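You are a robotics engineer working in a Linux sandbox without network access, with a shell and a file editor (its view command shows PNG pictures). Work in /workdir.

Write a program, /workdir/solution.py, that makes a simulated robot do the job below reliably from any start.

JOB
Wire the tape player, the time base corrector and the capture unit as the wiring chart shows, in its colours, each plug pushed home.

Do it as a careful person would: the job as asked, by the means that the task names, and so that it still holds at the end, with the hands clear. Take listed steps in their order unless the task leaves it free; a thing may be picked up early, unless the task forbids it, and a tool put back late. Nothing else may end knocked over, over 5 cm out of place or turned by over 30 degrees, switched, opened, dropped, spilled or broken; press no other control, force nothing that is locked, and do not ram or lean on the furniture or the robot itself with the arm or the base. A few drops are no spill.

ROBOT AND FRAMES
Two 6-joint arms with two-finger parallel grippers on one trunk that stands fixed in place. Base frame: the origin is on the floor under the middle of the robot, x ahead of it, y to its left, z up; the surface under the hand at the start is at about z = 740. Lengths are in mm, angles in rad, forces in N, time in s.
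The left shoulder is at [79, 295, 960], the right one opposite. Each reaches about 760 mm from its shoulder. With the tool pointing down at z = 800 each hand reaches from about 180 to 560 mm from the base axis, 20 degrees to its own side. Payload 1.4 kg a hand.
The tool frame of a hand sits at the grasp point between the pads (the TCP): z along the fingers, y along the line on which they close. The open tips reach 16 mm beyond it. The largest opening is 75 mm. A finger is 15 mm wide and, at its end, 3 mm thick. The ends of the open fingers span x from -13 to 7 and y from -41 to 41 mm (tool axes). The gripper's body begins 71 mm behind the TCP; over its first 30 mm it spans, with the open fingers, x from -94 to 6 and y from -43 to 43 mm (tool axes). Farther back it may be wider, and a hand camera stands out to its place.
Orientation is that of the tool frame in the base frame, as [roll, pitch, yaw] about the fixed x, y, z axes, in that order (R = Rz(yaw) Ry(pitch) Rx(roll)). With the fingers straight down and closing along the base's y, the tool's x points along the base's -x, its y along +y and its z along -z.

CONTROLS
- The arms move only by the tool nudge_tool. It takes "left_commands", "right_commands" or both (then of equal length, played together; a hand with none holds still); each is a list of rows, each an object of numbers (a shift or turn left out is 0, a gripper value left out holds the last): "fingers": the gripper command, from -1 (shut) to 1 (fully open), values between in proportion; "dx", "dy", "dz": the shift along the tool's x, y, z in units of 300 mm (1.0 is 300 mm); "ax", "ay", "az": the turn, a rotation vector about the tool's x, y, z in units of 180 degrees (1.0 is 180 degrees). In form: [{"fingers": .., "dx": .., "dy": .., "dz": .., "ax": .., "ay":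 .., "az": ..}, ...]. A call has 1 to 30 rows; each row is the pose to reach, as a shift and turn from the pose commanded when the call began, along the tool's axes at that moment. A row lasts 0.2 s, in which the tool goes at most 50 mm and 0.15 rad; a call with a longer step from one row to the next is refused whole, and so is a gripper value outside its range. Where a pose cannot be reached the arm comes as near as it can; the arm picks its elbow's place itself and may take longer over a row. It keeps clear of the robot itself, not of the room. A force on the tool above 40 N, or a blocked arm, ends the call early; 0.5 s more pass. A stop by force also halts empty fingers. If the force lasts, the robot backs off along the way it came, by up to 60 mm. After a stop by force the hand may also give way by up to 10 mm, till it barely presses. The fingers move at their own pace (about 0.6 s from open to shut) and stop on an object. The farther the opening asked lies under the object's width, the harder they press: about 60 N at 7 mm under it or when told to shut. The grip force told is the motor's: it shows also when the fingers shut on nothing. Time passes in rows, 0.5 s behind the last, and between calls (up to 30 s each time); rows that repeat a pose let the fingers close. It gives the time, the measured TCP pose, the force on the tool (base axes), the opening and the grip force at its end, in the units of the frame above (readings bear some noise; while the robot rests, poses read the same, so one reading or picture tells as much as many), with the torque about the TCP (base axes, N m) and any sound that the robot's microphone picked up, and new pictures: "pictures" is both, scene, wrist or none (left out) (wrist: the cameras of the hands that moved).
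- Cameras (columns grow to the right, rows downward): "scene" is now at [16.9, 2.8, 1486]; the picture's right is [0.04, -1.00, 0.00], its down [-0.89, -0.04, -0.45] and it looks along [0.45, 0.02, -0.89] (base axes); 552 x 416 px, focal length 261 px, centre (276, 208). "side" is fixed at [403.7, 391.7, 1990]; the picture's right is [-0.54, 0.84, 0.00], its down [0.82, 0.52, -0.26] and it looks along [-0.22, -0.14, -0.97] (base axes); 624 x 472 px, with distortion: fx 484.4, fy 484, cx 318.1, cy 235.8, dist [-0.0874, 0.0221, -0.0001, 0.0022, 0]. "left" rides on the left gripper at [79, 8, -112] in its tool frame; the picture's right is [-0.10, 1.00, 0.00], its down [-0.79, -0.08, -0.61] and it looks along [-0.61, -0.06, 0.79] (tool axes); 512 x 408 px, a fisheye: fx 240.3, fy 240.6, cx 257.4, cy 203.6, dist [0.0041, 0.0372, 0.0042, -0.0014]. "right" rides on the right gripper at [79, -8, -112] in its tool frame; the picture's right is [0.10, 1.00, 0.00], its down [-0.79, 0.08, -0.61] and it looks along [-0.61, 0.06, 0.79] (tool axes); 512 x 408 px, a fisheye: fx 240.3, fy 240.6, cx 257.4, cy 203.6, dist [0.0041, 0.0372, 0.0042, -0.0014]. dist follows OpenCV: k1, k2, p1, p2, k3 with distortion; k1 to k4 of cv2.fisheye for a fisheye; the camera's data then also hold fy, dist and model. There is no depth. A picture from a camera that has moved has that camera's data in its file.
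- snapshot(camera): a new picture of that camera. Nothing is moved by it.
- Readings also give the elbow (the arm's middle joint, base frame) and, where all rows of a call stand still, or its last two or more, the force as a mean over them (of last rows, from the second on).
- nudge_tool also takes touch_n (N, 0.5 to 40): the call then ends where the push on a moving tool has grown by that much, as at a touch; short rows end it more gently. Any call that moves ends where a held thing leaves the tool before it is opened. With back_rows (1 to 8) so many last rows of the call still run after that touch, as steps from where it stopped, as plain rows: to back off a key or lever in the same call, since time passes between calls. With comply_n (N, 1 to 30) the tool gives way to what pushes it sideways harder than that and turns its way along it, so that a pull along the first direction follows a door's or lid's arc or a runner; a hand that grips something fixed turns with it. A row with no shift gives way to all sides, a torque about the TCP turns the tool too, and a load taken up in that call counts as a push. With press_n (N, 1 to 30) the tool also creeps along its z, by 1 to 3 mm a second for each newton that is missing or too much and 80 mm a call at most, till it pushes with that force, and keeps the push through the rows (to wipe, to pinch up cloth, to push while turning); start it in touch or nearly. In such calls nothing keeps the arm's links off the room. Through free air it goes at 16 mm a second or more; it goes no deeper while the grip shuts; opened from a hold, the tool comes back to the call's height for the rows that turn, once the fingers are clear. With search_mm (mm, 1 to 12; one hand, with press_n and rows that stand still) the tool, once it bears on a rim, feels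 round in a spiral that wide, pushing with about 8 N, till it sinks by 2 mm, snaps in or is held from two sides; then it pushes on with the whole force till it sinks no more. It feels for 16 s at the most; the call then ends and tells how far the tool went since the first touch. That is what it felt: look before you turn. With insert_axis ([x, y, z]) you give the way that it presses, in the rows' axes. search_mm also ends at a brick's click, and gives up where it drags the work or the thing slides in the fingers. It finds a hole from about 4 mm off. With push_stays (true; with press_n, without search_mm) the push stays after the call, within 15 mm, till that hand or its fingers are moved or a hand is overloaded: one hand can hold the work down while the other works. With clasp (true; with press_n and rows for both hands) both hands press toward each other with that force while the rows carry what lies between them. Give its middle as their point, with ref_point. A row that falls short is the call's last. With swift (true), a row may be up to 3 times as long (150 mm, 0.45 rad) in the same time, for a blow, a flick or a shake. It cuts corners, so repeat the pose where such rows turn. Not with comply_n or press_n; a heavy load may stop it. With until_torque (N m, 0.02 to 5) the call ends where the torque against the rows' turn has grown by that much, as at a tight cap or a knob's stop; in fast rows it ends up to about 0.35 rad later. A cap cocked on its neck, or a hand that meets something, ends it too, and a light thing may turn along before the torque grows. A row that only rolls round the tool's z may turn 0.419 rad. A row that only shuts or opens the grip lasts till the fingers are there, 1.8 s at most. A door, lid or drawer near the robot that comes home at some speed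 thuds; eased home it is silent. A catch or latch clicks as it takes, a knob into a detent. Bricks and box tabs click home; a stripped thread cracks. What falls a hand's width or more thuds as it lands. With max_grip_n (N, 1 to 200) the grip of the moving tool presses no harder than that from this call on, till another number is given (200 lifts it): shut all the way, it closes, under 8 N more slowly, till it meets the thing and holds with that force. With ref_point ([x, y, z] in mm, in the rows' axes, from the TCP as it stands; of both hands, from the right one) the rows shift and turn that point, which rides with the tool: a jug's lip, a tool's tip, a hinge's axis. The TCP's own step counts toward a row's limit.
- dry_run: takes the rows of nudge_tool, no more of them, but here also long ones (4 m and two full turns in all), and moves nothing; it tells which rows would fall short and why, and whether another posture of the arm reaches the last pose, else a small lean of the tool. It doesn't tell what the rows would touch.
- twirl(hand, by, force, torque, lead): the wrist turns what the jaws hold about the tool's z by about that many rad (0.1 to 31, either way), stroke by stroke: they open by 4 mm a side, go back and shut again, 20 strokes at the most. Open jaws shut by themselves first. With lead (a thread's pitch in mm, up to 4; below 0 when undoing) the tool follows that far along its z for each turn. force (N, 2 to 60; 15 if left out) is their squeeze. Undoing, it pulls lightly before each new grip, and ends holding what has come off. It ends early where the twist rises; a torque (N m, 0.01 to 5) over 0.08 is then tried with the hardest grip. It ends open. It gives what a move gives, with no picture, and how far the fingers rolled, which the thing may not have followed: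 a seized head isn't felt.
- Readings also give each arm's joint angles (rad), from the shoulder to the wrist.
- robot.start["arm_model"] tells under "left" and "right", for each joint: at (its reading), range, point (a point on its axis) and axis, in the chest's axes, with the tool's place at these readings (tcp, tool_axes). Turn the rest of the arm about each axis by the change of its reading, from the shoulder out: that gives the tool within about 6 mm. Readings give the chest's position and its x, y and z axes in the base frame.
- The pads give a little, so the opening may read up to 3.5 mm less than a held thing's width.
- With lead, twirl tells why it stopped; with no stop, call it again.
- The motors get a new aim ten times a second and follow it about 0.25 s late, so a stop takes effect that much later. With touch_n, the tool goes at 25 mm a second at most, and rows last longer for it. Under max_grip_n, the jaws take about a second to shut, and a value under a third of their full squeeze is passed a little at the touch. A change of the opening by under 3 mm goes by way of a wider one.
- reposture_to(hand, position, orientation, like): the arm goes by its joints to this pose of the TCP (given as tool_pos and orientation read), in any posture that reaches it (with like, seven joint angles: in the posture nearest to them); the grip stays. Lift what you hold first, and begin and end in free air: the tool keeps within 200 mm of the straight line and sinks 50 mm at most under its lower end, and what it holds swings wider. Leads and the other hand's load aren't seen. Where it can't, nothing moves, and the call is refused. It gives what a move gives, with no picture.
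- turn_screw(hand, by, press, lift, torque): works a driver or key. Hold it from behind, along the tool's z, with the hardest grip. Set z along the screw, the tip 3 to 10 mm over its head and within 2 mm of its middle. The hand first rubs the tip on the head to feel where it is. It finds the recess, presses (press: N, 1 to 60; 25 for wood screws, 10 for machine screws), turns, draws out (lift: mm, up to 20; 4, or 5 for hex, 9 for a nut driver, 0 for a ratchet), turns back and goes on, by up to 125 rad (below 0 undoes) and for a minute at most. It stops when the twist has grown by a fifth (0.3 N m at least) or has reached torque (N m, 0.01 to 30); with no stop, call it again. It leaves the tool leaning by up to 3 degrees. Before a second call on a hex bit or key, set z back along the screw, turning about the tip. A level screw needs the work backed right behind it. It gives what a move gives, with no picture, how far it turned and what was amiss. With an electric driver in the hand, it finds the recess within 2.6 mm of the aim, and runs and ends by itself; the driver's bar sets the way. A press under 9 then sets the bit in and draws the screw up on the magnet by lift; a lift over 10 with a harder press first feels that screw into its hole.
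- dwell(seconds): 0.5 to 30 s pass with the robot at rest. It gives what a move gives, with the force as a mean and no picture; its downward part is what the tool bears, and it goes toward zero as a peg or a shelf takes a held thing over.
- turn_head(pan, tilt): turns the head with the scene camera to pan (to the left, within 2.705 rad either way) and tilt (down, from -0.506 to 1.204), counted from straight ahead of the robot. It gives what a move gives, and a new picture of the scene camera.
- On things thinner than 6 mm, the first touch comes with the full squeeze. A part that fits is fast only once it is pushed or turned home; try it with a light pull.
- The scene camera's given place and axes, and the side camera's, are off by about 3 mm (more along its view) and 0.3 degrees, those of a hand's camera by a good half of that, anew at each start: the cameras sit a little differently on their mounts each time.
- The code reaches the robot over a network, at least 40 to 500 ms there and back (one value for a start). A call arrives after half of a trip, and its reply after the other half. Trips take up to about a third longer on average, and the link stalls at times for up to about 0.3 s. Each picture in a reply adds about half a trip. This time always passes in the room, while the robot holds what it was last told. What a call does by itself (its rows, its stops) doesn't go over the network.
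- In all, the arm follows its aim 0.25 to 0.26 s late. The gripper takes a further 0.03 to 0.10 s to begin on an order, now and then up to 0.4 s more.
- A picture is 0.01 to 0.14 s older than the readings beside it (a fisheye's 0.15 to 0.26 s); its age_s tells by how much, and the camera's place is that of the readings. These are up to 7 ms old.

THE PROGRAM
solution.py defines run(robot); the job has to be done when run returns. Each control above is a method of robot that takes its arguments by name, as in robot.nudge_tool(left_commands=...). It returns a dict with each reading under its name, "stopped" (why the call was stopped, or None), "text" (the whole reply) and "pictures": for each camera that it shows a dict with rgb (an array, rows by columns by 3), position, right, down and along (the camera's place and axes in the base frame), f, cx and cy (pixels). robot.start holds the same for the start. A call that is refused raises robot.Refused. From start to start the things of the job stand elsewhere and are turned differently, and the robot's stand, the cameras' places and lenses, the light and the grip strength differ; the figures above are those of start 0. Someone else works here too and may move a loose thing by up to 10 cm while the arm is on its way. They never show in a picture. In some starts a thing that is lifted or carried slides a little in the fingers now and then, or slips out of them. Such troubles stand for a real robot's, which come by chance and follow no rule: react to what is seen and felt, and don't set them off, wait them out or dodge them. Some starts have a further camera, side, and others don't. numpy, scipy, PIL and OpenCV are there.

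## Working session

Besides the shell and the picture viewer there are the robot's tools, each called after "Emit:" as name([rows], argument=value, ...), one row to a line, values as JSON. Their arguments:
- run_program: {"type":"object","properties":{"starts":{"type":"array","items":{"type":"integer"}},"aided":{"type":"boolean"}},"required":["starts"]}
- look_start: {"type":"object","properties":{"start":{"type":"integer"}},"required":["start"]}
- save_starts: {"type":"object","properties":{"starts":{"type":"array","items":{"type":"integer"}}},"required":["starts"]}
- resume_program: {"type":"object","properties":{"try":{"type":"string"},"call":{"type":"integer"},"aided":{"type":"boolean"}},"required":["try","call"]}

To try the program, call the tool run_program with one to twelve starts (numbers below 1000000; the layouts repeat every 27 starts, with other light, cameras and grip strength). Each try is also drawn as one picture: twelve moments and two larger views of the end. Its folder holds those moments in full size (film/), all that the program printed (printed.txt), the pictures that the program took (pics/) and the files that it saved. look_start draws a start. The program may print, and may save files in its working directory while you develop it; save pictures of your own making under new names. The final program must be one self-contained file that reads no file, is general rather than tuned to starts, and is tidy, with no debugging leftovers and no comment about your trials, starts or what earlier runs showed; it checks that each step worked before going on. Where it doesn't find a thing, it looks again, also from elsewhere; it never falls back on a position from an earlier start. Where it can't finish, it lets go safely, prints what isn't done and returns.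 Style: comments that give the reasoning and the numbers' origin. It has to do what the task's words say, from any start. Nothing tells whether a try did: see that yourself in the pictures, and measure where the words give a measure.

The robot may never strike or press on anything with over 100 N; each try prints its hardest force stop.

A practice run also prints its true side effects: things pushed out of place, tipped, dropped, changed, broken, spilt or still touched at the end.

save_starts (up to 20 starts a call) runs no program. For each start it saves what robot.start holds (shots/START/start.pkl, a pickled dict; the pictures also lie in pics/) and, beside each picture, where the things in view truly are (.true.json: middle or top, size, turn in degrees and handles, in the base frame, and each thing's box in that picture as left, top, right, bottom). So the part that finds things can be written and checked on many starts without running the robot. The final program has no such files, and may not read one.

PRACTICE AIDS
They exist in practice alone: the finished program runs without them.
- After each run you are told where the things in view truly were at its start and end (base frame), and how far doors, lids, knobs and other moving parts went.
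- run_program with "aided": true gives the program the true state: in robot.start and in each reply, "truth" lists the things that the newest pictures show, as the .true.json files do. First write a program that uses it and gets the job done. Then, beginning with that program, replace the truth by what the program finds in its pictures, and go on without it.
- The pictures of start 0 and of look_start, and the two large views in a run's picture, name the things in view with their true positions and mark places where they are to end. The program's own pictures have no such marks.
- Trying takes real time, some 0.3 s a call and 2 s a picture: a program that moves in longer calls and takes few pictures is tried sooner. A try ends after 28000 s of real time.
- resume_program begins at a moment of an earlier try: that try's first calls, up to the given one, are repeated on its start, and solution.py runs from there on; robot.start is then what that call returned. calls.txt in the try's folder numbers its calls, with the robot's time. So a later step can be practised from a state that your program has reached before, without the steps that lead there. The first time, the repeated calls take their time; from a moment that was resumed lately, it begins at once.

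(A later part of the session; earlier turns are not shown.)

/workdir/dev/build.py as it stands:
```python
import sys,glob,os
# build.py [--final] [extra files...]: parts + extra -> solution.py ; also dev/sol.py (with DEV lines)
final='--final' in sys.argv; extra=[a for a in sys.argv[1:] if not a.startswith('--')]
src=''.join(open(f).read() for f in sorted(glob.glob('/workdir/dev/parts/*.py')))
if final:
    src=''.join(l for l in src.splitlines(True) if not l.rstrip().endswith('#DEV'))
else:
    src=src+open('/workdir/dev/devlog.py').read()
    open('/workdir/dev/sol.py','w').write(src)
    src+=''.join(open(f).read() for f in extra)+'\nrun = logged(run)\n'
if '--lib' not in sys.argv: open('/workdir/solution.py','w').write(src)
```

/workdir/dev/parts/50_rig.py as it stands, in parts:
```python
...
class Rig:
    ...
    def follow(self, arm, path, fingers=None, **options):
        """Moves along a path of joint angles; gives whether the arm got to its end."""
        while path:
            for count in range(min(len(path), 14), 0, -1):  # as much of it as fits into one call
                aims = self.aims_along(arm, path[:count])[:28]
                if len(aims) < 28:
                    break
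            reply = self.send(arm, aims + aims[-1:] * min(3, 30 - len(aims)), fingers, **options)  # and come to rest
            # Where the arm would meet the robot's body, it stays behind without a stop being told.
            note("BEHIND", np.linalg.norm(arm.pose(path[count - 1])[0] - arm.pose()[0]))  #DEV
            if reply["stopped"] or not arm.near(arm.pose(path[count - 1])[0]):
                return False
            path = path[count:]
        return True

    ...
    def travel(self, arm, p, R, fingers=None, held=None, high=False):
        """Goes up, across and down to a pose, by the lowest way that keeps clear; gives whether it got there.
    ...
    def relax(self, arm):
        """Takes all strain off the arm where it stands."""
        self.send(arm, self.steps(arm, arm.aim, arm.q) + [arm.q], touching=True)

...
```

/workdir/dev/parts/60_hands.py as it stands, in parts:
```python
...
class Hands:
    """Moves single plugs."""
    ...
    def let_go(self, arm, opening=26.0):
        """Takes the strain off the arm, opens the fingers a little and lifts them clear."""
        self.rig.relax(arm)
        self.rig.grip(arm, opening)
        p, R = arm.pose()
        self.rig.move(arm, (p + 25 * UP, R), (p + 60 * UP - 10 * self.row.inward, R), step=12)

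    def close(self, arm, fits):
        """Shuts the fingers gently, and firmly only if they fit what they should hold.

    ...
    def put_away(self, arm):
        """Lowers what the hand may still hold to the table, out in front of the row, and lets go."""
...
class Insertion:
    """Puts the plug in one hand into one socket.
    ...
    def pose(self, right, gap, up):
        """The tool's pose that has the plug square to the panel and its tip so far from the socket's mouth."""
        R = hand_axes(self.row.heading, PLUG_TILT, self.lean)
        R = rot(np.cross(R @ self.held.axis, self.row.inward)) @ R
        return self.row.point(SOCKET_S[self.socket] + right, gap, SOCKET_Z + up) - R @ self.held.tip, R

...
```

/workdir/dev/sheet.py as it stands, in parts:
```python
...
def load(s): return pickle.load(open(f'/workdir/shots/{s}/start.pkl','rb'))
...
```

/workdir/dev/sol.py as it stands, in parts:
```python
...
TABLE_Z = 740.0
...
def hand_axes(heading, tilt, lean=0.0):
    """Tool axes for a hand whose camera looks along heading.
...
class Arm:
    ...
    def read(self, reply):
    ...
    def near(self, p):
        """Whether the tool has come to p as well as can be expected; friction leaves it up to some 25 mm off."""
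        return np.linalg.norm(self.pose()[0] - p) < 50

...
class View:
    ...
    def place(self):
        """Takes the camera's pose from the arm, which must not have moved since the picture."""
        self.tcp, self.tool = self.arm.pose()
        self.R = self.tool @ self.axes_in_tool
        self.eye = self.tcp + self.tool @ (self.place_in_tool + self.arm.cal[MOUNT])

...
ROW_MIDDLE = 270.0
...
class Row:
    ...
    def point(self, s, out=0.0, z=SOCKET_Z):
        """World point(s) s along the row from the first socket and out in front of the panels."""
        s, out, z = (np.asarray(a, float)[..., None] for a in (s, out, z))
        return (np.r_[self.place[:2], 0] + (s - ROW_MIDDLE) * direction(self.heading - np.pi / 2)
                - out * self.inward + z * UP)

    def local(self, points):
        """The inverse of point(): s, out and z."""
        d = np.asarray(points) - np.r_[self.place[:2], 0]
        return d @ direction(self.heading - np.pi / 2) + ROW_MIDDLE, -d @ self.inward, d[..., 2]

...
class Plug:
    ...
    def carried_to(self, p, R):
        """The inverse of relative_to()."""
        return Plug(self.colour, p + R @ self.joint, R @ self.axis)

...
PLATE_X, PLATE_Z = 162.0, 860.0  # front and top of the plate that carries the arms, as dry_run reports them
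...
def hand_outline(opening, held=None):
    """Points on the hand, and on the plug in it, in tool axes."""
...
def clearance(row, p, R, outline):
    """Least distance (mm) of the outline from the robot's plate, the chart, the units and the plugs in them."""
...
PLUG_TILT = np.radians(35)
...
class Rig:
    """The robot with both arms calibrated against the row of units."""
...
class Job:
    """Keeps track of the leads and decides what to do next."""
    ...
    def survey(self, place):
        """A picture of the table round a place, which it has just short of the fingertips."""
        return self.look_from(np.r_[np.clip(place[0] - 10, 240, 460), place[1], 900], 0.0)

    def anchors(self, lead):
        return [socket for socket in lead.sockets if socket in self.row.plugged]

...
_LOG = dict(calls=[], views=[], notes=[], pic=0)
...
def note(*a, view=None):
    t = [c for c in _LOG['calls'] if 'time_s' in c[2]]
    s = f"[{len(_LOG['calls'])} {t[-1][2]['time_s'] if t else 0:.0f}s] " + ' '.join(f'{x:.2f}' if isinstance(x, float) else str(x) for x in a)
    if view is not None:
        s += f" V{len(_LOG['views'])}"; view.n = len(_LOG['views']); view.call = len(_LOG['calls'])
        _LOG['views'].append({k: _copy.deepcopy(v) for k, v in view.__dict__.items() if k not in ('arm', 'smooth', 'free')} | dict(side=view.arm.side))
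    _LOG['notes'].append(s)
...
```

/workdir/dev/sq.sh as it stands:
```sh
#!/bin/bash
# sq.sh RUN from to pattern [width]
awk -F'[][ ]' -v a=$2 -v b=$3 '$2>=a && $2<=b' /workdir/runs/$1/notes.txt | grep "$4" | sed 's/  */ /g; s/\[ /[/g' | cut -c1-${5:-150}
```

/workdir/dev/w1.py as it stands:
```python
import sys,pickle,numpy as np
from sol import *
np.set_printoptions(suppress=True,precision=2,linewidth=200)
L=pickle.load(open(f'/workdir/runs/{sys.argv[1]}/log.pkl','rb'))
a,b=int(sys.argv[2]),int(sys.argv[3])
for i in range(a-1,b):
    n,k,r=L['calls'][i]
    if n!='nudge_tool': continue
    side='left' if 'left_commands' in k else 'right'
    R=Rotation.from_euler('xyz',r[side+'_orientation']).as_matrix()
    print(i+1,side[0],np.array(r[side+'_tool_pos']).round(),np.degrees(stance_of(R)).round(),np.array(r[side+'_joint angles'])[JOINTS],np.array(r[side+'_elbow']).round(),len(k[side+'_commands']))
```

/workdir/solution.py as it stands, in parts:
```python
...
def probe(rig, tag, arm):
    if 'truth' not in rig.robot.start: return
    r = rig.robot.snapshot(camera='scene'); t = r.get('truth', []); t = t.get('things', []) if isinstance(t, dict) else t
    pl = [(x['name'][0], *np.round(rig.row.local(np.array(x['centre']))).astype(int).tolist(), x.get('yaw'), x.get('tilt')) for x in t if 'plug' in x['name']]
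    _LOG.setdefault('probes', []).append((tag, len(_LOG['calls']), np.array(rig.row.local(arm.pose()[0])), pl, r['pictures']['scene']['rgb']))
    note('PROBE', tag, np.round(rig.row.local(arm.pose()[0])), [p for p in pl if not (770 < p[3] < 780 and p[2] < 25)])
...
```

Emit:
run_program(starts=[113,59,5,32,1004,77], aided=true)

```text
start 113: the program ran to its end; ended at 460 s after 199 calls; force stops 0; side effects: none; picture: runs/032_start113/film.png
truly, at the start (base frame, mm): white lead middle [307.0, 59.0, 744.0]; white plug middle [277.0, 251.0, 747.0], turned -15.0 degrees; white plug middle [318.0, 250.0, 748.0], turned -24.0 degrees; red lead middle [502.0, -169.0, 778.0]; red plug middle [404.0, -282.0, 747.0], turned 68.0 degrees; red plug middle [439.0, -307.0, 747.0], turned -35.0 degrees; yellow lead middle [318.0, 225.0, 743.0]; yellow plug middle [360.0, 340.0, 747.0], turned -22.0 degrees; yellow plug middle [397.0, 319.0, 747.0], turned 146.0 degrees; yellow lead middle [314.0, -81.0, 743.0]; yellow plug middle [227.0, -169.0, 747.0], turned 144.0 degrees; yellow plug middle [262.0, -192.0, 747.0], turned -27.0 degrees
truly, at the end (base frame, mm): white lead middle [298.0, -18.0, 745.0]; white plug middle [261.0, 167.0, 747.0], turned 5.0 degrees; white plug middle [295.0, 176.0, 747.0], turned -172.0 degrees; red lead middle [502.0, -169.0, 778.0]; red plug middle [404.0, -282.0, 747.0], turned 68.0 degrees; red plug middle [439.0, -307.0, 747.0], turned -35.0 degrees; yellow lead middle [307.0, 75.0, 758.0]; yellow plug middle [421.0, 158.0, 776.0], turned -90.0 degrees; yellow plug middle [420.0, -11.0, 777.0], turned 98.0 degrees; yellow lead middle [288.0, 13.0, 766.0]; yellow plug middle [421.0, 61.0, 776.0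], turned -96.0 degrees; yellow plug middle [347.0, -73.0, 747.0], turned 50.0 degrees; wiring chart middle [324.0, 675.0, 873.0], turned -78.0 degrees

start 59: the program ran to its end; ended at 539 s after 274 calls; force stops 0; side effects: none; picture: runs/032_start59/film.png
truly, at the start (base frame, mm): white lead middle [307.0, 59.0, 744.0]; white plug middle [277.0, 251.0, 747.0], turned -15.0 degrees; white plug middle [318.0, 250.0, 748.0], turned -24.0 degrees; red lead middle [502.0, -169.0, 778.0]; red plug middle [404.0, -282.0, 747.0], turned 68.0 degrees; red plug middle [439.0, -307.0, 747.0], turned -35.0 degrees; yellow lead middle [318.0, 225.0, 743.0]; yellow plug middle [360.0, 340.0, 747.0], turned -22.0 degrees; yellow plug middle [397.0, 319.0, 747.0], turned 146.0 degrees; yellow lead middle [314.0, -81.0, 743.0]; yellow plug middle [227.0, -169.0, 747.0], turned 144.0 degrees; yellow plug middle [262.0, -192.0, 747.0], turned -27.0 degrees
truly, at the end (base frame, mm): white lead middle [289.0, -27.0, 744.0]; white plug middle [266.0, 160.0, 747.0], turned -2.0 degrees; white plug middle [294.0, 168.0, 747.0], turned -176.0 degrees; red lead middle [502.0, -169.0, 778.0]; red plug middle [404.0, -282.0, 747.0], turned 119.0 degrees; red plug middle [439.0, -307.0, 747.0], turned -35.0 degrees; yellow lead middle [307.0, 75.0, 758.0]; yellow plug middle [421.0, 158.0, 776.0], turned -88.0 degrees; yellow plug middle [420.0, -11.0, 776.0], turned 96.0 degrees; yellow lead middle [279.0, -15.0, 752.0]; yellow plug middle [328.0, -174.0, 747.0], turned -145.0 degrees; wiring chart middle [324.0, 675.0, 873.0], turned -78.0 degrees

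start 5: the program ran to its end; ended at 438 s after 191 calls; force stops 0; side effects: none; picture: runs/032_start5/film.png
truly, at the start (base frame, mm): white lead middle [307.0, 59.0, 744.0]; white plug middle [277.0, 251.0, 747.0], turned -15.0 degrees; white plug middle [318.0, 250.0, 748.0], turned -24.0 degrees; red lead middle [502.0, -169.0, 778.0]; red plug middle [404.0, -282.0, 747.0], turned 69.0 degrees; red plug middle [439.0, -307.0, 747.0], turned -35.0 degrees; yellow lead middle [317.0, 225.0, 743.0]; yellow plug middle [360.0, 340.0, 747.0], turned -22.0 degrees; yellow plug middle [397.0, 319.0, 747.0], turned 146.0 degrees; yellow lead middle [314.0, -81.0, 743.0]; yellow plug middle [227.0, -169.0, 747.0], turned 144.0 degrees; yellow plug middle [262.0, -192.0, 747.0], turned -27.0 degrees
truly, at the end (base frame, mm): white lead middle [302.0, 65.0, 743.0]; white plug middle [284.0, 253.0, 747.0], turned -171.0 degrees; white plug middle [324.0, 256.0, 747.0], turned 179.0 degrees; red lead middle [502.0, -169.0, 778.0]; red plug middle [404.0, -282.0, 747.0], turned 69.0 degrees; red plug middle [439.0, -307.0, 747.0], turned -35.0 degrees; yellow lead middle [307.0, 76.0, 758.0]; yellow plug middle [420.0, 158.0, 777.0], turned -105.0 degrees; yellow plug middle [421.0, -11.0, 776.0], turned 95.0 degrees; yellow lead middle [288.0, -18.0, 751.0]; yellow plug middle [421.0, 61.0, 776.0], turned -8.0 degrees; yellow plug middle [265.0, -180.0, 747.0], turned 173.0 degrees; wiring chart middle [323.0, 675.0, 873.0], turned -78.0 degrees

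start 32: the program ran to its end; ended at 400 s after 202 calls; force stops 0; side effects: none; picture: runs/032_start32/film.png
truly, at the start (base frame, mm): white lead middle [307.0, 59.0, 744.0]; white plug middle [277.0, 251.0, 747.0], turned -15.0 degrees; white plug middle [318.0, 250.0, 748.0], turned -24.0 degrees; red lead middle [502.0, -169.0, 778.0]; red plug middle [404.0, -282.0, 747.0], turned 68.0 degrees; red plug middle [439.0, -307.0, 747.0], turned -35.0 degrees; yellow lead middle [318.0, 225.0, 743.0]; yellow plug middle [360.0, 340.0, 747.0], turned -22.0 degrees; yellow plug middle [397.0, 319.0, 747.0], turned 146.0 degrees; yellow lead middle [314.0, -81.0, 743.0]; yellow plug middle [227.0, -169.0, 747.0], turned 144.0 degrees; yellow plug middle [262.0, -192.0, 747.0], turned -27.0 degrees
truly, at the end (base frame, mm): white lead middle [301.0, -23.0, 744.0]; white plug middle [264.0, 159.0, 747.0], turned 1.0 degrees; white plug middle [296.0, 172.0, 747.0], turned -164.0 degrees; red lead middle [502.0, -169.0, 778.0]; red plug middle [404.0, -282.0, 747.0], turned 68.0 degrees; red plug middle [439.0, -307.0, 747.0], turned -35.0 degrees; yellow lead middle [306.0, 73.0, 758.0]; yellow plug middle [420.0, 157.0, 777.0], turned -100.0 degrees; yellow plug middle [420.0, -11.0, 777.0], turned 146.0 degrees; yellow lead middle [285.0, -24.0, 751.0]; yellow plug middle [347.0, -180.0, 747.0], turned -140.0 degrees; yellow plug middle [421.0, 61.0, 776.0], turned 90.0 degrees; wiring chart middle [324.0, 675.0, 873.0], turned -78.0 degrees

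start 1004: the program ran to its end; ended at 416 s after 206 calls; force stops 0; side effects: none; picture: runs/032_start1004/film.png
truly, at the start (base frame, mm): white lead middle [307.0, 59.0, 744.0]; white plug middle [277.0, 251.0, 747.0], turned -15.0 degrees; white plug middle [318.0, 250.0, 748.0], turned -24.0 degrees; red lead middle [502.0, -169.0, 778.0]; red plug middle [404.0, -282.0, 747.0], turned 68.0 degrees; red plug middle [439.0, -307.0, 747.0], turned -35.0 degrees; yellow lead middle [318.0, 225.0, 743.0]; yellow plug middle [360.0, 340.0, 747.0], turned -22.0 degrees; yellow plug middle [397.0, 319.0, 747.0], turned 146.0 degrees; yellow lead middle [314.0, -81.0, 743.0]; yellow plug middle [227.0, -169.0, 747.0], turned 144.0 degrees; yellow plug middle [262.0, -192.0, 747.0], turned -27.0 degrees
truly, at the end (base frame, mm): white lead middle [292.0, -20.0, 744.0]; white plug middle [265.0, 165.0, 747.0], turned -9.0 degrees; white plug middle [297.0, 176.0, 747.0], turned -178.0 degrees; red lead middle [501.0, -169.0, 778.0]; red plug middle [413.0, -286.0, 747.0], turned -24.0 degrees; red plug middle [439.0, -307.0, 747.0], turned -35.0 degrees; yellow lead middle [307.0, 75.0, 758.0]; yellow plug middle [421.0, 158.0, 776.0], turned -96.0 degrees; yellow plug middle [421.0, -11.0, 776.0], turned 91.0 degrees; yellow lead middle [281.0, -6.0, 751.0]; yellow plug middle [338.0, -158.0, 747.0], turned -144.0 degrees; yellow plug middle [421.0, 61.0, 776.0], turned -92.0 degrees; wiring chart middle [324.0, 675.0, 873.0], turned -78.0 degrees

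start 77: the program ran to its end; ended at 340 s after 169 calls; force stops 0; side effects: none; picture: runs/032_start77/film.png
truly, at the start (base frame, mm): white lead middle [219.0, 117.0, 742.0]; white plug middle [216.0, 310.0, 747.0], turned 168.0 degrees; white plug middle [258.0, 306.0, 747.0], turned 170.0 degrees; red lead middle [381.0, -166.0, 743.0]; red plug middle [374.0, -328.0, 747.0], turned -27.0 degrees; red plug middle [409.0, -351.0, 747.0], turned 140.0 degrees; yellow lead middle [311.0, 196.0, 743.0]; yellow plug middle [305.0, 319.0, 747.0], turned 11.0 degrees; yellow plug middle [347.0, 313.0, 747.0], turned 164.0 degrees; yellow lead middle [290.0, -74.0, 743.0]; yellow plug middle [218.0, -175.0, 747.0], turned -19.0 degrees; yellow plug middle [256.0, -193.0, 747.0], turned 146.0 degrees
truly, at the end (base frame, mm): white lead middle [218.0, 117.0, 742.0]; white plug middle [216.0, 310.0, 747.0], turned 167.0 degrees; white plug middle [258.0, 306.0, 747.0], turned 152.0 degrees; red lead middle [381.0, -165.0, 742.0]; red plug middle [377.0, -330.0, 747.0], turned 124.0 degrees; red plug middle [409.0, -351.0, 747.0], turned 142.0 degrees; yellow lead middle [307.0, 25.0, 759.0]; yellow plug middle [421.0, 108.0, 776.0], turned -92.0 degrees; yellow plug middle [421.0, -61.0, 776.0], turned -71.0 degrees; yellow lead middle [271.0, -61.0, 752.0]; yellow plug middle [300.0, -229.0, 747.0], turned -151.0 degrees; yellow plug middle [421.0, 11.0, 776.0], turned 50.0 degrees; wiring chart middle [333.0, 602.0, 873.0], turned -79.0 degrees
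```

```bash
cd /workdir/dev; cp final029.py ../solution.py; for s in 113 59 5 32 1004 77; do ./t.sh 032_start$s; grep -c SWING ../runs/032_start$s/notes.txt;  grep BEHIND ../runs/032_start$s/notes.txt | awk '$4>15{printf "%s:%s ",$1,$4}'; echo; grep "short by" ../runs/032_start$s/notes.txt | sed 's/TEXT.*(row/(/' | cut -c1-130 | head -5; done
```

```text
032_start113 
[10] 5y s2,42 h63 q0.92 L^ (0,35,-10)@12>303,26,h-65 |5y ok |3y ok
[128] 4y s508,172 h-125 q0.94 R^ (20,-8,-18)@22>328,-150,h65 FAULT broken carry BODY@154 |4y ok
1
[154:21.62 [155:62.63 [158:63.20 
[154 368s]    ( 10: the arm would meet the robot's body; short by 20.0 mm and 0.0 rad)
[155 369s]    ( 1: the arm would meet the robot's body; short by 6.0 mm and 0.0 rad)
032_start59 
[10] 5y s2,42 h60 q0.85 L^ (0,35,-10)@12>298,23,h-65 |5y ok
[82] 3y s42,89 h59 q0.89 L x-8 x-8 x-8 x-16 partly PUSHED 3 0.57 home
[196] 4y s509,172 h-125 q0.94 R^ (25,-8,0)@22>273,-50,h65 |4y ok
1
[167:17.81 
032_start5 
[10] 5y s2,41 h61 q0.90 L^ (0,35,-10)@12>300,23,h-65 |5y ok |3y ok
[122] 4y s509,172 h-126 q0.95 R^ (20,-8,-18)@22>325,-151,h65 w0 failed
[140] 4y s485,206 h-123 q0.95 L BODY@148 home
0

[148 344s]    ( 4: the arm would meet the robot's body; short by 7.0 mm and 0.0 rad)
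032_start32 
[10] 5y s3,41 h61 q0.89 L^ (0,35,-10)@12>302,24,h-65 |5y ok |3y ok
[123] 4y s509,171 h-125 q0.94 R^ (25,-8,0)@22>327,-151,h65 |4y ok
1

032_start1004 
[10] 5y s2,42 h61 q0.85 L^ (0,35,-10)@12>301,24,h-65 |5y ok |3y ok
[122] 4y s508,171 h-125 q0.93 R^ (20,-8,-18)@22>276,-50,h65 |4y ok
1

032_start77  |5y^ ok |3y ok
[92] 4y s460,180 h-116 q0.94 R^ (25,-8,0)@12>305,-172,h66 |4y ok
1
```

```bash
cd /workdir/dev; python w1.py 032_start113 149 160; ./sq.sh 032_start113 149 160 "way\|TEXT\|FAULT\|BEHIND" 170; cat > w6.py <<'E'
import pickle
from sol import *
class Stub:
    def __init__(s,st): s.start=st
st=pickle.load(open('/workdir/shots/5/start.pkl','rb')); rig=Rig(Stub(st)); row=rig.row; row.place=pickle.load(open('rows27.pkl','rb'))[5]; print(row.place)
for tilt in (35,25,15):
  for out in (85,100,115):
    print(tilt,out,[round(clearance(row,row.point(420,out,z),hand_axes(row.heading,np.radians(tilt)),hand_outline(14))) for z in (760,780,800,830)])
E
python w6.py
```

```text
149 r [ 282. -294. 1214.] [  1. 123.   3.] [ 0.09 -1.32  2.74 -0.41  1.66  0.01] [-173. -319. 1023.] 17
150 r [ 282. -294. 1184.] [  1. 124.   3.] [ 0.09 -1.41  2.88 -0.49  1.65 -0.  ] [-181. -324. 1004.] 16
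152 r [ 282. -296. 1184.] [  1. 124.   3.] [ 0.07 -1.4   2.88 -0.5   1.65  0.  ] [-182. -316. 1003.] 2
153 r [ 300. -134. 1005.] [-2. 55.  3.] [ 0.9  -0.45  2.28  0.57  2.26  0.68] [   2. -372. 1196.] 21
154 r [314. -93. 833.] [-1. 38.  2.] [0.83 0.11 2.42 0.11 2.03 0.75] [  93. -265. 1221.] 13
155 r [315. -92. 834.] [-1. 38.  3.] [0.83 0.11 2.42 0.1  2.03 0.75] [  93. -265. 1221.] 9
156 r [319. -89. 894.] [-2. 39.  4.] [ 0.82 -0.03  2.3   0.34  2.03  0.74] [  68. -292. 1223.] 3
157 r [317. -91. 893.] [-1. 39.  3.] [ 0.83 -0.03  2.3   0.35  2.03  0.75] [  67. -294. 1225.] 3
158 r [ 313.  -91. 1016.] [-2. 39.  4.] [ 0.84 -0.15  1.9   0.86  2.04  0.77] [  49. -313. 1222.] 13
160 r [ 304. -294.  910.] [-1.  3. -2.] [0.04 0.05 2.05 0.99 1.6  0.04] [  91. -300. 1226.] 16
[149 354s] BEHIND 4.30
[150 358s] BEHIND 5.56
[151 358s] FAULT broken carry
[152 360s] way 950 False room 118.17 miss 0.01 jump 0.20
[153 365s] BEHIND 4.70
[154 368s] TEXT right hand out of reach, approached as far as the arm can: row 10 (row 10: the arm would meet the robot's body; short by 20.0 mm and 0.0 rad)
[154 368s] BEHIND 21.62
[155 369s] TEXT right hand out of reach, approached as far as the arm can: row 1 (row 1: the arm would meet the robot's body; short by 6.0 mm and 0.0 rad)
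[155 369s] BEHIND 62.63
[158 375s] BEHIND 63.20
[159 375s] way 810 False room 94.44 miss 0.01 jump 0.11
[160 380s] BEHIND 10.43
[431.05  45.8   -0.  ]
35 85 [24, 24, 24, 24]
35 100 [9, 9, 9, 16]
35 115 [-6, -6, -6, 7]
25 85 [35, 36, 36, 41]
25 100 [21, 21, 21, 31]
25 115 [6, 6, 11, 24]
15 85 [24, 29, 38, 50]
15 100 [32, 37, 39, 47]
15 115 [22, 23, 27, 47]
```

```bash
cd /workdir/dev; python - <<'E'
def sub(f,a,b):
    s=open(f).read(); assert s.count(a)==1,(f,a); open(f,'w').write(s.replace(a,b))
f='parts/60_hands.py'
sub(f,'''            self.rig.relax(arm)
            if p[2] > PLATE_Z:  # a carry was broken off, and there may be no table under the hand
                p, R = self.row.point(ROW_MIDDLE - 150 * arm.sign, 115, 800), hand_axes(self.row.heading, PLUG_TILT)
                self.rig.travel(arm, p, R, high=True)
            s, out, _ = self.row.local(p)
            way = [(self.row.point(s, max(out, 115), z), R) for z in (p[2], TABLE_Z + 20)]
''','''            free = min(115, self.row.place[0] - PLATE_X - 185)  # the camera, 160 mm behind, must clear the plate
            self.rig.relax(arm)
            if p[2] > PLATE_Z:  # a carry was broken off, and there may be no table under the hand
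                p, R = self.row.point(ROW_MIDDLE - 150 * arm.sign, free, 800), hand_axes(self.row.heading, PLUG_TILT)
                self.rig.travel(arm, p, R, high=True)
            s, out, _ = self.row.local(p)
            way = [(self.row.point(s, max(out, free), z), R) for z in (p[2], TABLE_Z + 20)]
''')
f='parts/50_rig.py'
sub(f,'''            # Where the arm would meet the robot's body, it stays behind without a stop being told.
''','''            # Where the arm would meet the robot's body, it stays behind with its command, and no stop is told.
''')
sub(f,'''            if reply["stopped"] or not arm.near(arm.pose(path[count - 1])[0]):
                return False
''','''            if reply["stopped"] or not arm.near(arm.pose(path[count - 1])[0]):
                arm.aim = arm.q
                return False
''')
E
cat > xdbg.py <<'E'
# first lead: break the carry off at the top; then let the first insertion miss; go on till one plug is in
_adv, _lay, _plug, _run = Job.advance, Hands.lay_down, Hands.plug_in, Insertion.run
def advance(self, lead):
    r = _adv(self, lead)
    if self.anchors(lead) or len(_LOG['calls']) > 170:
        self.survey(self.row.point(ROW_MIDDLE, 130))
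        raise SystemExit
    return r
def broken(self, arm):
    if _LOG.get('broken'): return False
    _LOG['broken'] = 1; note('FAULT broken carry'); self.put_away(arm); note('FAULT let go', arm.pose()[0].round()); return True
def lay(self, grasp, held, spot, high):
    return held.carried_to(*grasp.arm.pose()) if broken(self, grasp.arm) else _lay(self, grasp, held, spot, high)
def plug(self, arm, held, socket, high):
    return 'lost' if broken(self, arm) else _plug(self, arm, held, socket, high)
def run_(self, high):
    if not _LOG.get('missed'):
        _LOG['missed'] = 1; self.rig.travel(self.arm, *self.pose(0, 20, 0), held=self.held, high=high); note('FAULT missed'); return 'missed'
    return _run(self, high)
Job.advance, Hands.lay_down, Hands.plug_in, Insertion.run = advance, lay, plug, run_
E
python build.py xdbg.py
```

```text
(no output)
```

Emit:
run_program(starts=[113,77,58], aided=true)

```text
start 113: the program ran to its end; ended at 263 s after 111 calls; force stops 0; side effects: none; picture: runs/033_start113/film.png
truly, at the start (base frame, mm): white lead middle [307.0, 59.0, 744.0]; white plug middle [277.0, 251.0, 747.0], turned -15.0 degrees; white plug middle [318.0, 250.0, 748.0], turned -24.0 degrees; red lead middle [502.0, -169.0, 778.0]; red plug middle [404.0, -282.0, 747.0], turned 68.0 degrees; red plug middle [439.0, -307.0, 747.0], turned -35.0 degrees; yellow lead middle [318.0, 225.0, 743.0]; yellow plug middle [360.0, 340.0, 747.0], turned -22.0 degrees; yellow plug middle [397.0, 319.0, 747.0], turned 146.0 degrees; yellow lead middle [314.0, -81.0, 743.0]; yellow plug middle [227.0, -169.0, 747.0], turned 144.0 degrees; yellow plug middle [262.0, -192.0, 747.0], turned -27.0 degrees
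truly, at the end (base frame, mm): white lead middle [313.0, 62.0, 743.0]; white plug middle [284.0, 250.0, 747.0], turned 13.0 degrees; white plug middle [331.0, 256.0, 747.0], turned 176.0 degrees; red lead middle [502.0, -169.0, 778.0]; red plug middle [404.0, -282.0, 747.0], turned 68.0 degrees; red plug middle [439.0, -307.0, 747.0], turned -35.0 degrees; yellow lead middle [275.0, 59.0, 750.0]; yellow plug middle [309.0, 222.0, 747.0], turned -39.0 degrees; yellow plug middle [420.0, -11.0, 777.0], turned -125.0 degrees; yellow lead middle [312.0, -85.0, 743.0]; yellow plug middle [225.0, -172.0, 747.0], turned 139.0 degrees; yellow plug middle [259.0, -196.0, 747.0], turned -29.0 degrees

start 77: the program ran to its end; ended at 214 s after 105 calls; force stops 0; side effects: none; picture: runs/033_start77/film.png
truly, at the start (base frame, mm): white lead middle [219.0, 117.0, 742.0]; white plug middle [216.0, 310.0, 747.0], turned 168.0 degrees; white plug middle [258.0, 306.0, 747.0], turned 170.0 degrees; red lead middle [381.0, -166.0, 743.0]; red plug middle [374.0, -328.0, 747.0], turned -27.0 degrees; red plug middle [409.0, -351.0, 747.0], turned 140.0 degrees; yellow lead middle [311.0, 196.0, 743.0]; yellow plug middle [305.0, 319.0, 747.0], turned 11.0 degrees; yellow plug middle [347.0, 313.0, 747.0], turned 164.0 degrees; yellow lead middle [290.0, -74.0, 743.0]; yellow plug middle [218.0, -175.0, 747.0], turned -19.0 degrees; yellow plug middle [256.0, -193.0, 747.0], turned 146.0 degrees
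truly, at the end (base frame, mm): white lead middle [191.0, 123.0, 738.0]; white plug middle [210.0, 313.0, 747.0], turned -15.0 degrees; white plug middle [252.0, 306.0, 747.0], turned -7.0 degrees; red lead middle [381.0, -166.0, 743.0]; red plug middle [374.0, -328.0, 747.0], turned 0.0 degrees; red plug middle [409.0, -351.0, 747.0], turned 137.0 degrees; yellow lead middle [269.0, -9.0, 751.0]; yellow plug middle [297.0, 149.0, 747.0], turned -29.0 degrees; yellow plug middle [420.0, -61.0, 777.0], turned 106.0 degrees; yellow lead middle [290.0, -74.0, 743.0]; yellow plug middle [218.0, -175.0, 747.0], turned -16.0 degrees; yellow plug middle [256.0, -193.0, 747.0], turned 64.0 degrees; wiring chart middle [333.0, 602.0, 873.0], turned -79.0 degrees

start 58: the program ran to its end; ended at 262 s after 111 calls; force stops 0; side effects: none; picture: runs/033_start58/film.png
truly, at the start (base frame, mm): white lead middle [382.0, 84.0, 742.0]; white plug middle [316.0, 265.0, 747.0], turned -173.0 degrees; white plug middle [356.0, 275.0, 747.0], turned -171.0 degrees; red lead middle [598.0, -225.0, 785.0]; red plug middle [517.0, -356.0, 747.0], turned 158.0 degrees; red plug middle [558.0, -372.0, 747.0], turned -23.0 degrees; yellow lead middle [478.0, 144.0, 743.0]; yellow plug middle [436.0, 260.0, 747.0], turned 28.0 degrees; yellow plug middle [478.0, 267.0, 747.0], turned -178.0 degrees; yellow lead middle [298.0, -116.0, 743.0]; yellow plug middle [300.0, -239.0, 747.0], turned 36.0 degrees; yellow plug middle [341.0, -232.0, 747.0], turned -175.0 degrees
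truly, at the end (base frame, mm): white lead middle [382.0, 83.0, 742.0]; white plug middle [315.0, 266.0, 747.0], turned 168.0 degrees; white plug middle [357.0, 274.0, 747.0], turned 163.0 degrees; red lead middle [598.0, -225.0, 785.0]; red plug middle [517.0, -356.0, 747.0], turned 158.0 degrees; red plug middle [558.0, -372.0, 747.0], turned -23.0 degrees; yellow lead middle [374.0, 21.0, 751.0]; yellow plug middle [400.0, 193.0, 747.0], turned -27.0 degrees; yellow plug middle [521.0, -61.0, 776.0], turned 155.0 degrees; yellow lead middle [298.0, -116.0, 743.0]; yellow plug middle [300.0, -239.0, 747.0], turned 49.0 degrees; yellow plug middle [341.0, -232.0, 747.0], turned -177.0 degrees
```

```bash
cd /workdir/dev; cp final029.py ../solution.py; for s in 113 77 58; do ./t.sh 033_start$s; grep BEHIND ../runs/033_start$s/notes.txt | awk '$4>15{printf "%s:%s ",$1,$4}'; echo; grep "short by\|FAULT" ../runs/033_start$s/notes.txt | sed 's/TEXT.*(row/(/' | cut -c1-130 | head -8; done; diff -r parts029 parts
```

```text
033_start113 
[10] 5y s2,42 h62 q0.92 L^ (0,35,-10)@12>303,25,h-65 FAULT broken carry FAULT let go [335. 203. 815.
[40] 5y s115,84 h-1 q0.94 L FAULT missed missed |5y ok

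[30 82s] FAULT broken carry
[37 102s] FAULT let go [335. 203. 815.]
[55 142s] FAULT missed
033_start77 
[8] 5y s-41,89 h82 q0.91 L^ FAULT broken carry FAULT let go [341. 148. 821.
[39] 5y s119,80 h-1 q0.94 R FAULT missed missed |5y ok

[29 69s] FAULT broken carry
[36 87s] FAULT let go [341. 148. 821.]
[57 132s] FAULT missed
033_start58 
[8] 5y s4,57 h97 q0.91 L^ FAULT broken carry FAULT let go [414. 150. 822.
[39] 5y s122,104 h2 q0.92 R FAULT missed missed |5y ok

[29 77s] FAULT broken carry
[36 97s] FAULT let go [414. 150. 822.]
[58 150s] FAULT missed
diff -r parts029/10_arm.py parts/10_arm.py
74a75
> FOLDED = 2.8  # beyond this angle of the fifth joint, its neighbours are nearly in line and have to whirl round
156a158,161
> 
>     def near(self, p):
>         """Whether the tool has come to p as well as can be expected; friction leaves it up to some 25 mm off."""
>         return np.linalg.norm(self.pose()[0] - p) < 50
diff -r parts029/50_rig.py parts/50_rig.py
75,77c75,77
<         """Moves along a path of joint angles; gives the last reply."""
<         while True:
<             for count in range(14, 0, -1):  # as much of it as fits into one call
---
>         """Moves along a path of joint angles; gives whether the arm got to its end."""
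>         while path:
>             for count in range(min(len(path), 14), 0, -1):  # as much of it as fits into one call
81d80
<             path = path[count:]
83,84c82,88
<             if reply["stopped"] or not path:
<                 return reply
---
>             # Where the arm would meet the robot's body, it stays behind with its command, and no stop is told.
>             note("BEHIND", np.linalg.norm(arm.pose(path[count - 1])[0] - arm.pose()[0]))  #DEV
>             if reply["stopped"] or not arm.near(arm.pose(path[count - 1])[0]):
>                 arm.aim = arm.q
>                 return False
>             path = path[count:]
>         return True
87,88c91,95
<         """Moves through poses (position, axes); with within (mm), corrects until it is that near."""
<         reply = self.follow(arm, self.path_to(arm, poses, step)[0], fingers, **options)
---
>         """Moves through poses (position, axes), and gives whether it got through.
> 
>         With within (mm), it corrects until it is that near the last one.
>         """
>         through = self.follow(arm, self.path_to(arm, poses, step)[0], fingers, **options)
94c101
<             if reply["stopped"] or arm.loaded or miss < within:
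---
>             if not through or arm.loaded or miss < within:
96,97c103,104
<             reply = self.follow(arm, [arm.solve(p, R)[0]], **options)
<         return reply
---
>             through = self.follow(arm, [arm.solve(p, R)[0]], **options)
>         return through
129c136
<         return not self.follow(arm, best[1], fingers)["stopped"]
---
>         return self.follow(arm, best[1], fingers) and arm.near(p)
diff -r parts029/60_hands.py parts/60_hands.py
167,169c167,176
<         self.rig.move(arm, (np.r_[p[:2], 980], R), (top, axes), step=12)  # any lead lifted along gets time to slide off
<         probe(self.rig, "TOP", arm)  #DEV
<         self.rig.move(arm, (top - 75 * UP, axes), step=2.8)  # slowly: a swinging plug then touches down in mid-swing
---
>         outward = (top - arm.base) * [1, 1, 0]
>         top += max(240 - np.linalg.norm(outward), 0) * unit(outward)  # any nearer, the wrist comes over the shoulder
>         way = [(np.r_[p[:2], 980], R), (top, axes)]
>         if max(q[4] for q in self.rig.path_to(arm, way)[0]) > FOLDED:  # then face outward first, and tilt up after
>             middle = (way[0][0] + top) / 2
>             way.insert(1, (middle, hand_axes(heading_of(middle - arm.base), np.radians(70))))
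>             note("SWING FIRST")  #DEV
>         if self.rig.move(arm, *way, step=12):  # so slowly that any lead lifted along has time to slide off
>             probe(self.rig, "TOP", arm)  #DEV
>             self.rig.move(arm, (top - 75 * UP, axes), step=2.8)  # a swinging plug then touches down in mid-swing
190c197
<             s, out, _ = self.row.local(p)
---
>             free = min(115, self.row.place[0] - PLATE_X - 185)  # the camera, 160 mm behind, must clear the plate
192c199,203
<             way = [(self.row.point(s, max(out, 115), z), R) for z in (p[2], TABLE_Z + 20)]
---
>             if p[2] > PLATE_Z:  # a carry was broken off, and there may be no table under the hand
>                 p, R = self.row.point(ROW_MIDDLE - 150 * arm.sign, free, 800), hand_axes(self.row.heading, PLUG_TILT)
>                 self.rig.travel(arm, p, R, high=True)
>             s, out, _ = self.row.local(p)
>             way = [(self.row.point(s, max(out, free), z), R) for z in (p[2], TABLE_Z + 20)]
diff -r parts029/70_job.py parts/70_job.py
57c57
<             if np.linalg.norm(arm.pose()[0] - p) > 60:
---
>             if not arm.near(p):
```

```bash
cd /workdir/dev; python build.py --final; cp ../solution.py final034.py; rm -rf parts034; cp -r parts parts034; cd ..; python -m py_compile solution.py && awk 'length>120' solution.py | wc -l; grep -c "DEV\|note(\|probe(" solution.py; python -m pyflakes solution.py 2>/dev/null | head; grep -n "def hoist" -A 18 solution.py; grep -n "def follow" -A 16 solution.py
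```

```text
0
0
855:def hoisting_pose(arm, place, length):
856-    """The hand's pose that has a lead of this length hanging 40 mm clear over a place; None if that is out of reach.
857-
858-    The arm only gets so high with the fingers slanting upward, and then the cable leaves them straight down.
859-    """
860-    p = np.r_[place[:2], TABLE_Z + length + 40]
861-    for tilt in np.radians([120, 135, 105, 90]):
862-        R = hand_axes(heading_of(p - arm.base), tilt)
863-        if arm.reaches(p, R, 0.03):
864-            return p, R
865-    return None
866-
867-
868-class Planner:
869-    """Chooses how to take a plug, and where to put it down if no hand can plug it in from there.
870-
871-    The last joint turns only 118 degrees either way, and the long leads cross from one
872-    arm's reach to the other's; so many plugs have to be laid down once on their way.
873-    """
--
1279:    def hoist(self, arm, held, top, axes):
1280-        """Lifts a whole lead by the plug in the hand, and lowers it till its other plug leans on the table.
1281-
1282-        That frees it from under other leads, and lands the loose plug well away from the table's edge.
1283-        """
1284-        p, R = arm.pose()
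1285-        top = top + 55 * (axes @ held.axis) * [1, 1, 0]  # the cable runs on for some 55 mm before it hangs straight
1286-        outward = (top - arm.base) * [1, 1, 0]
1287-        top += max(240 - np.linalg.norm(outward), 0) * unit(outward)  # any nearer, the wrist comes over the shoulder
1288-        way = [(np.r_[p[:2], 980], R), (top, axes)]
1289-        if max(q[4] for q in self.rig.path_to(arm, way)[0]) > FOLDED:  # then face outward first, and tilt up after
1290-            middle = (way[0][0] + top) / 2
1291-            way.insert(1, (middle, hand_axes(heading_of(middle - arm.base), np.radians(70))))
1292-        if self.rig.move(arm, *way, step=12):  # so slowly that any lead lifted along has time to slide off
1293-            self.rig.move(arm, (top - 75 * UP, axes), step=2.8)  # a swinging plug then touches down in mid-swing
1294-
1295-    def lay_down(self, grasp, held, spot, high):
1296-        """Carries the plug to a place on the table and leaves it there. Gives where it should be."""
1297-        rig, arm = self.rig, grasp.arm
1025:    def follow(self, arm, path, fingers=None, **options):
1026-        """Moves along a path of joint angles; gives whether the arm got to its end."""
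1027-        while path:
1028-            for count in range(min(len(path), 14), 0, -1):  # as much of it as fits into one call
1029-                aims = self.aims_along(arm, path[:count])[:28]
1030-                if len(aims) < 28:
1031-                    break
1032-            reply = self.send(arm, aims + aims[-1:] * min(3, 30 - len(aims)), fingers, **options)  # and come to rest
1033-            # Where the arm would meet the robot's body, it stays behind with its command, and no stop is told.
1034-            if reply["stopped"] or not arm.near(arm.pose(path[count - 1])[0]):
1035-                arm.aim = arm.q
1036-                return False
1037-            path = path[count:]
1038-        return True
1039-
1040-    def move(self, arm, *poses, fingers=None, within=None, step=ROW_STEP, **options):
1041-        """Moves through poses (position, axes), and gives whether it got through.
```

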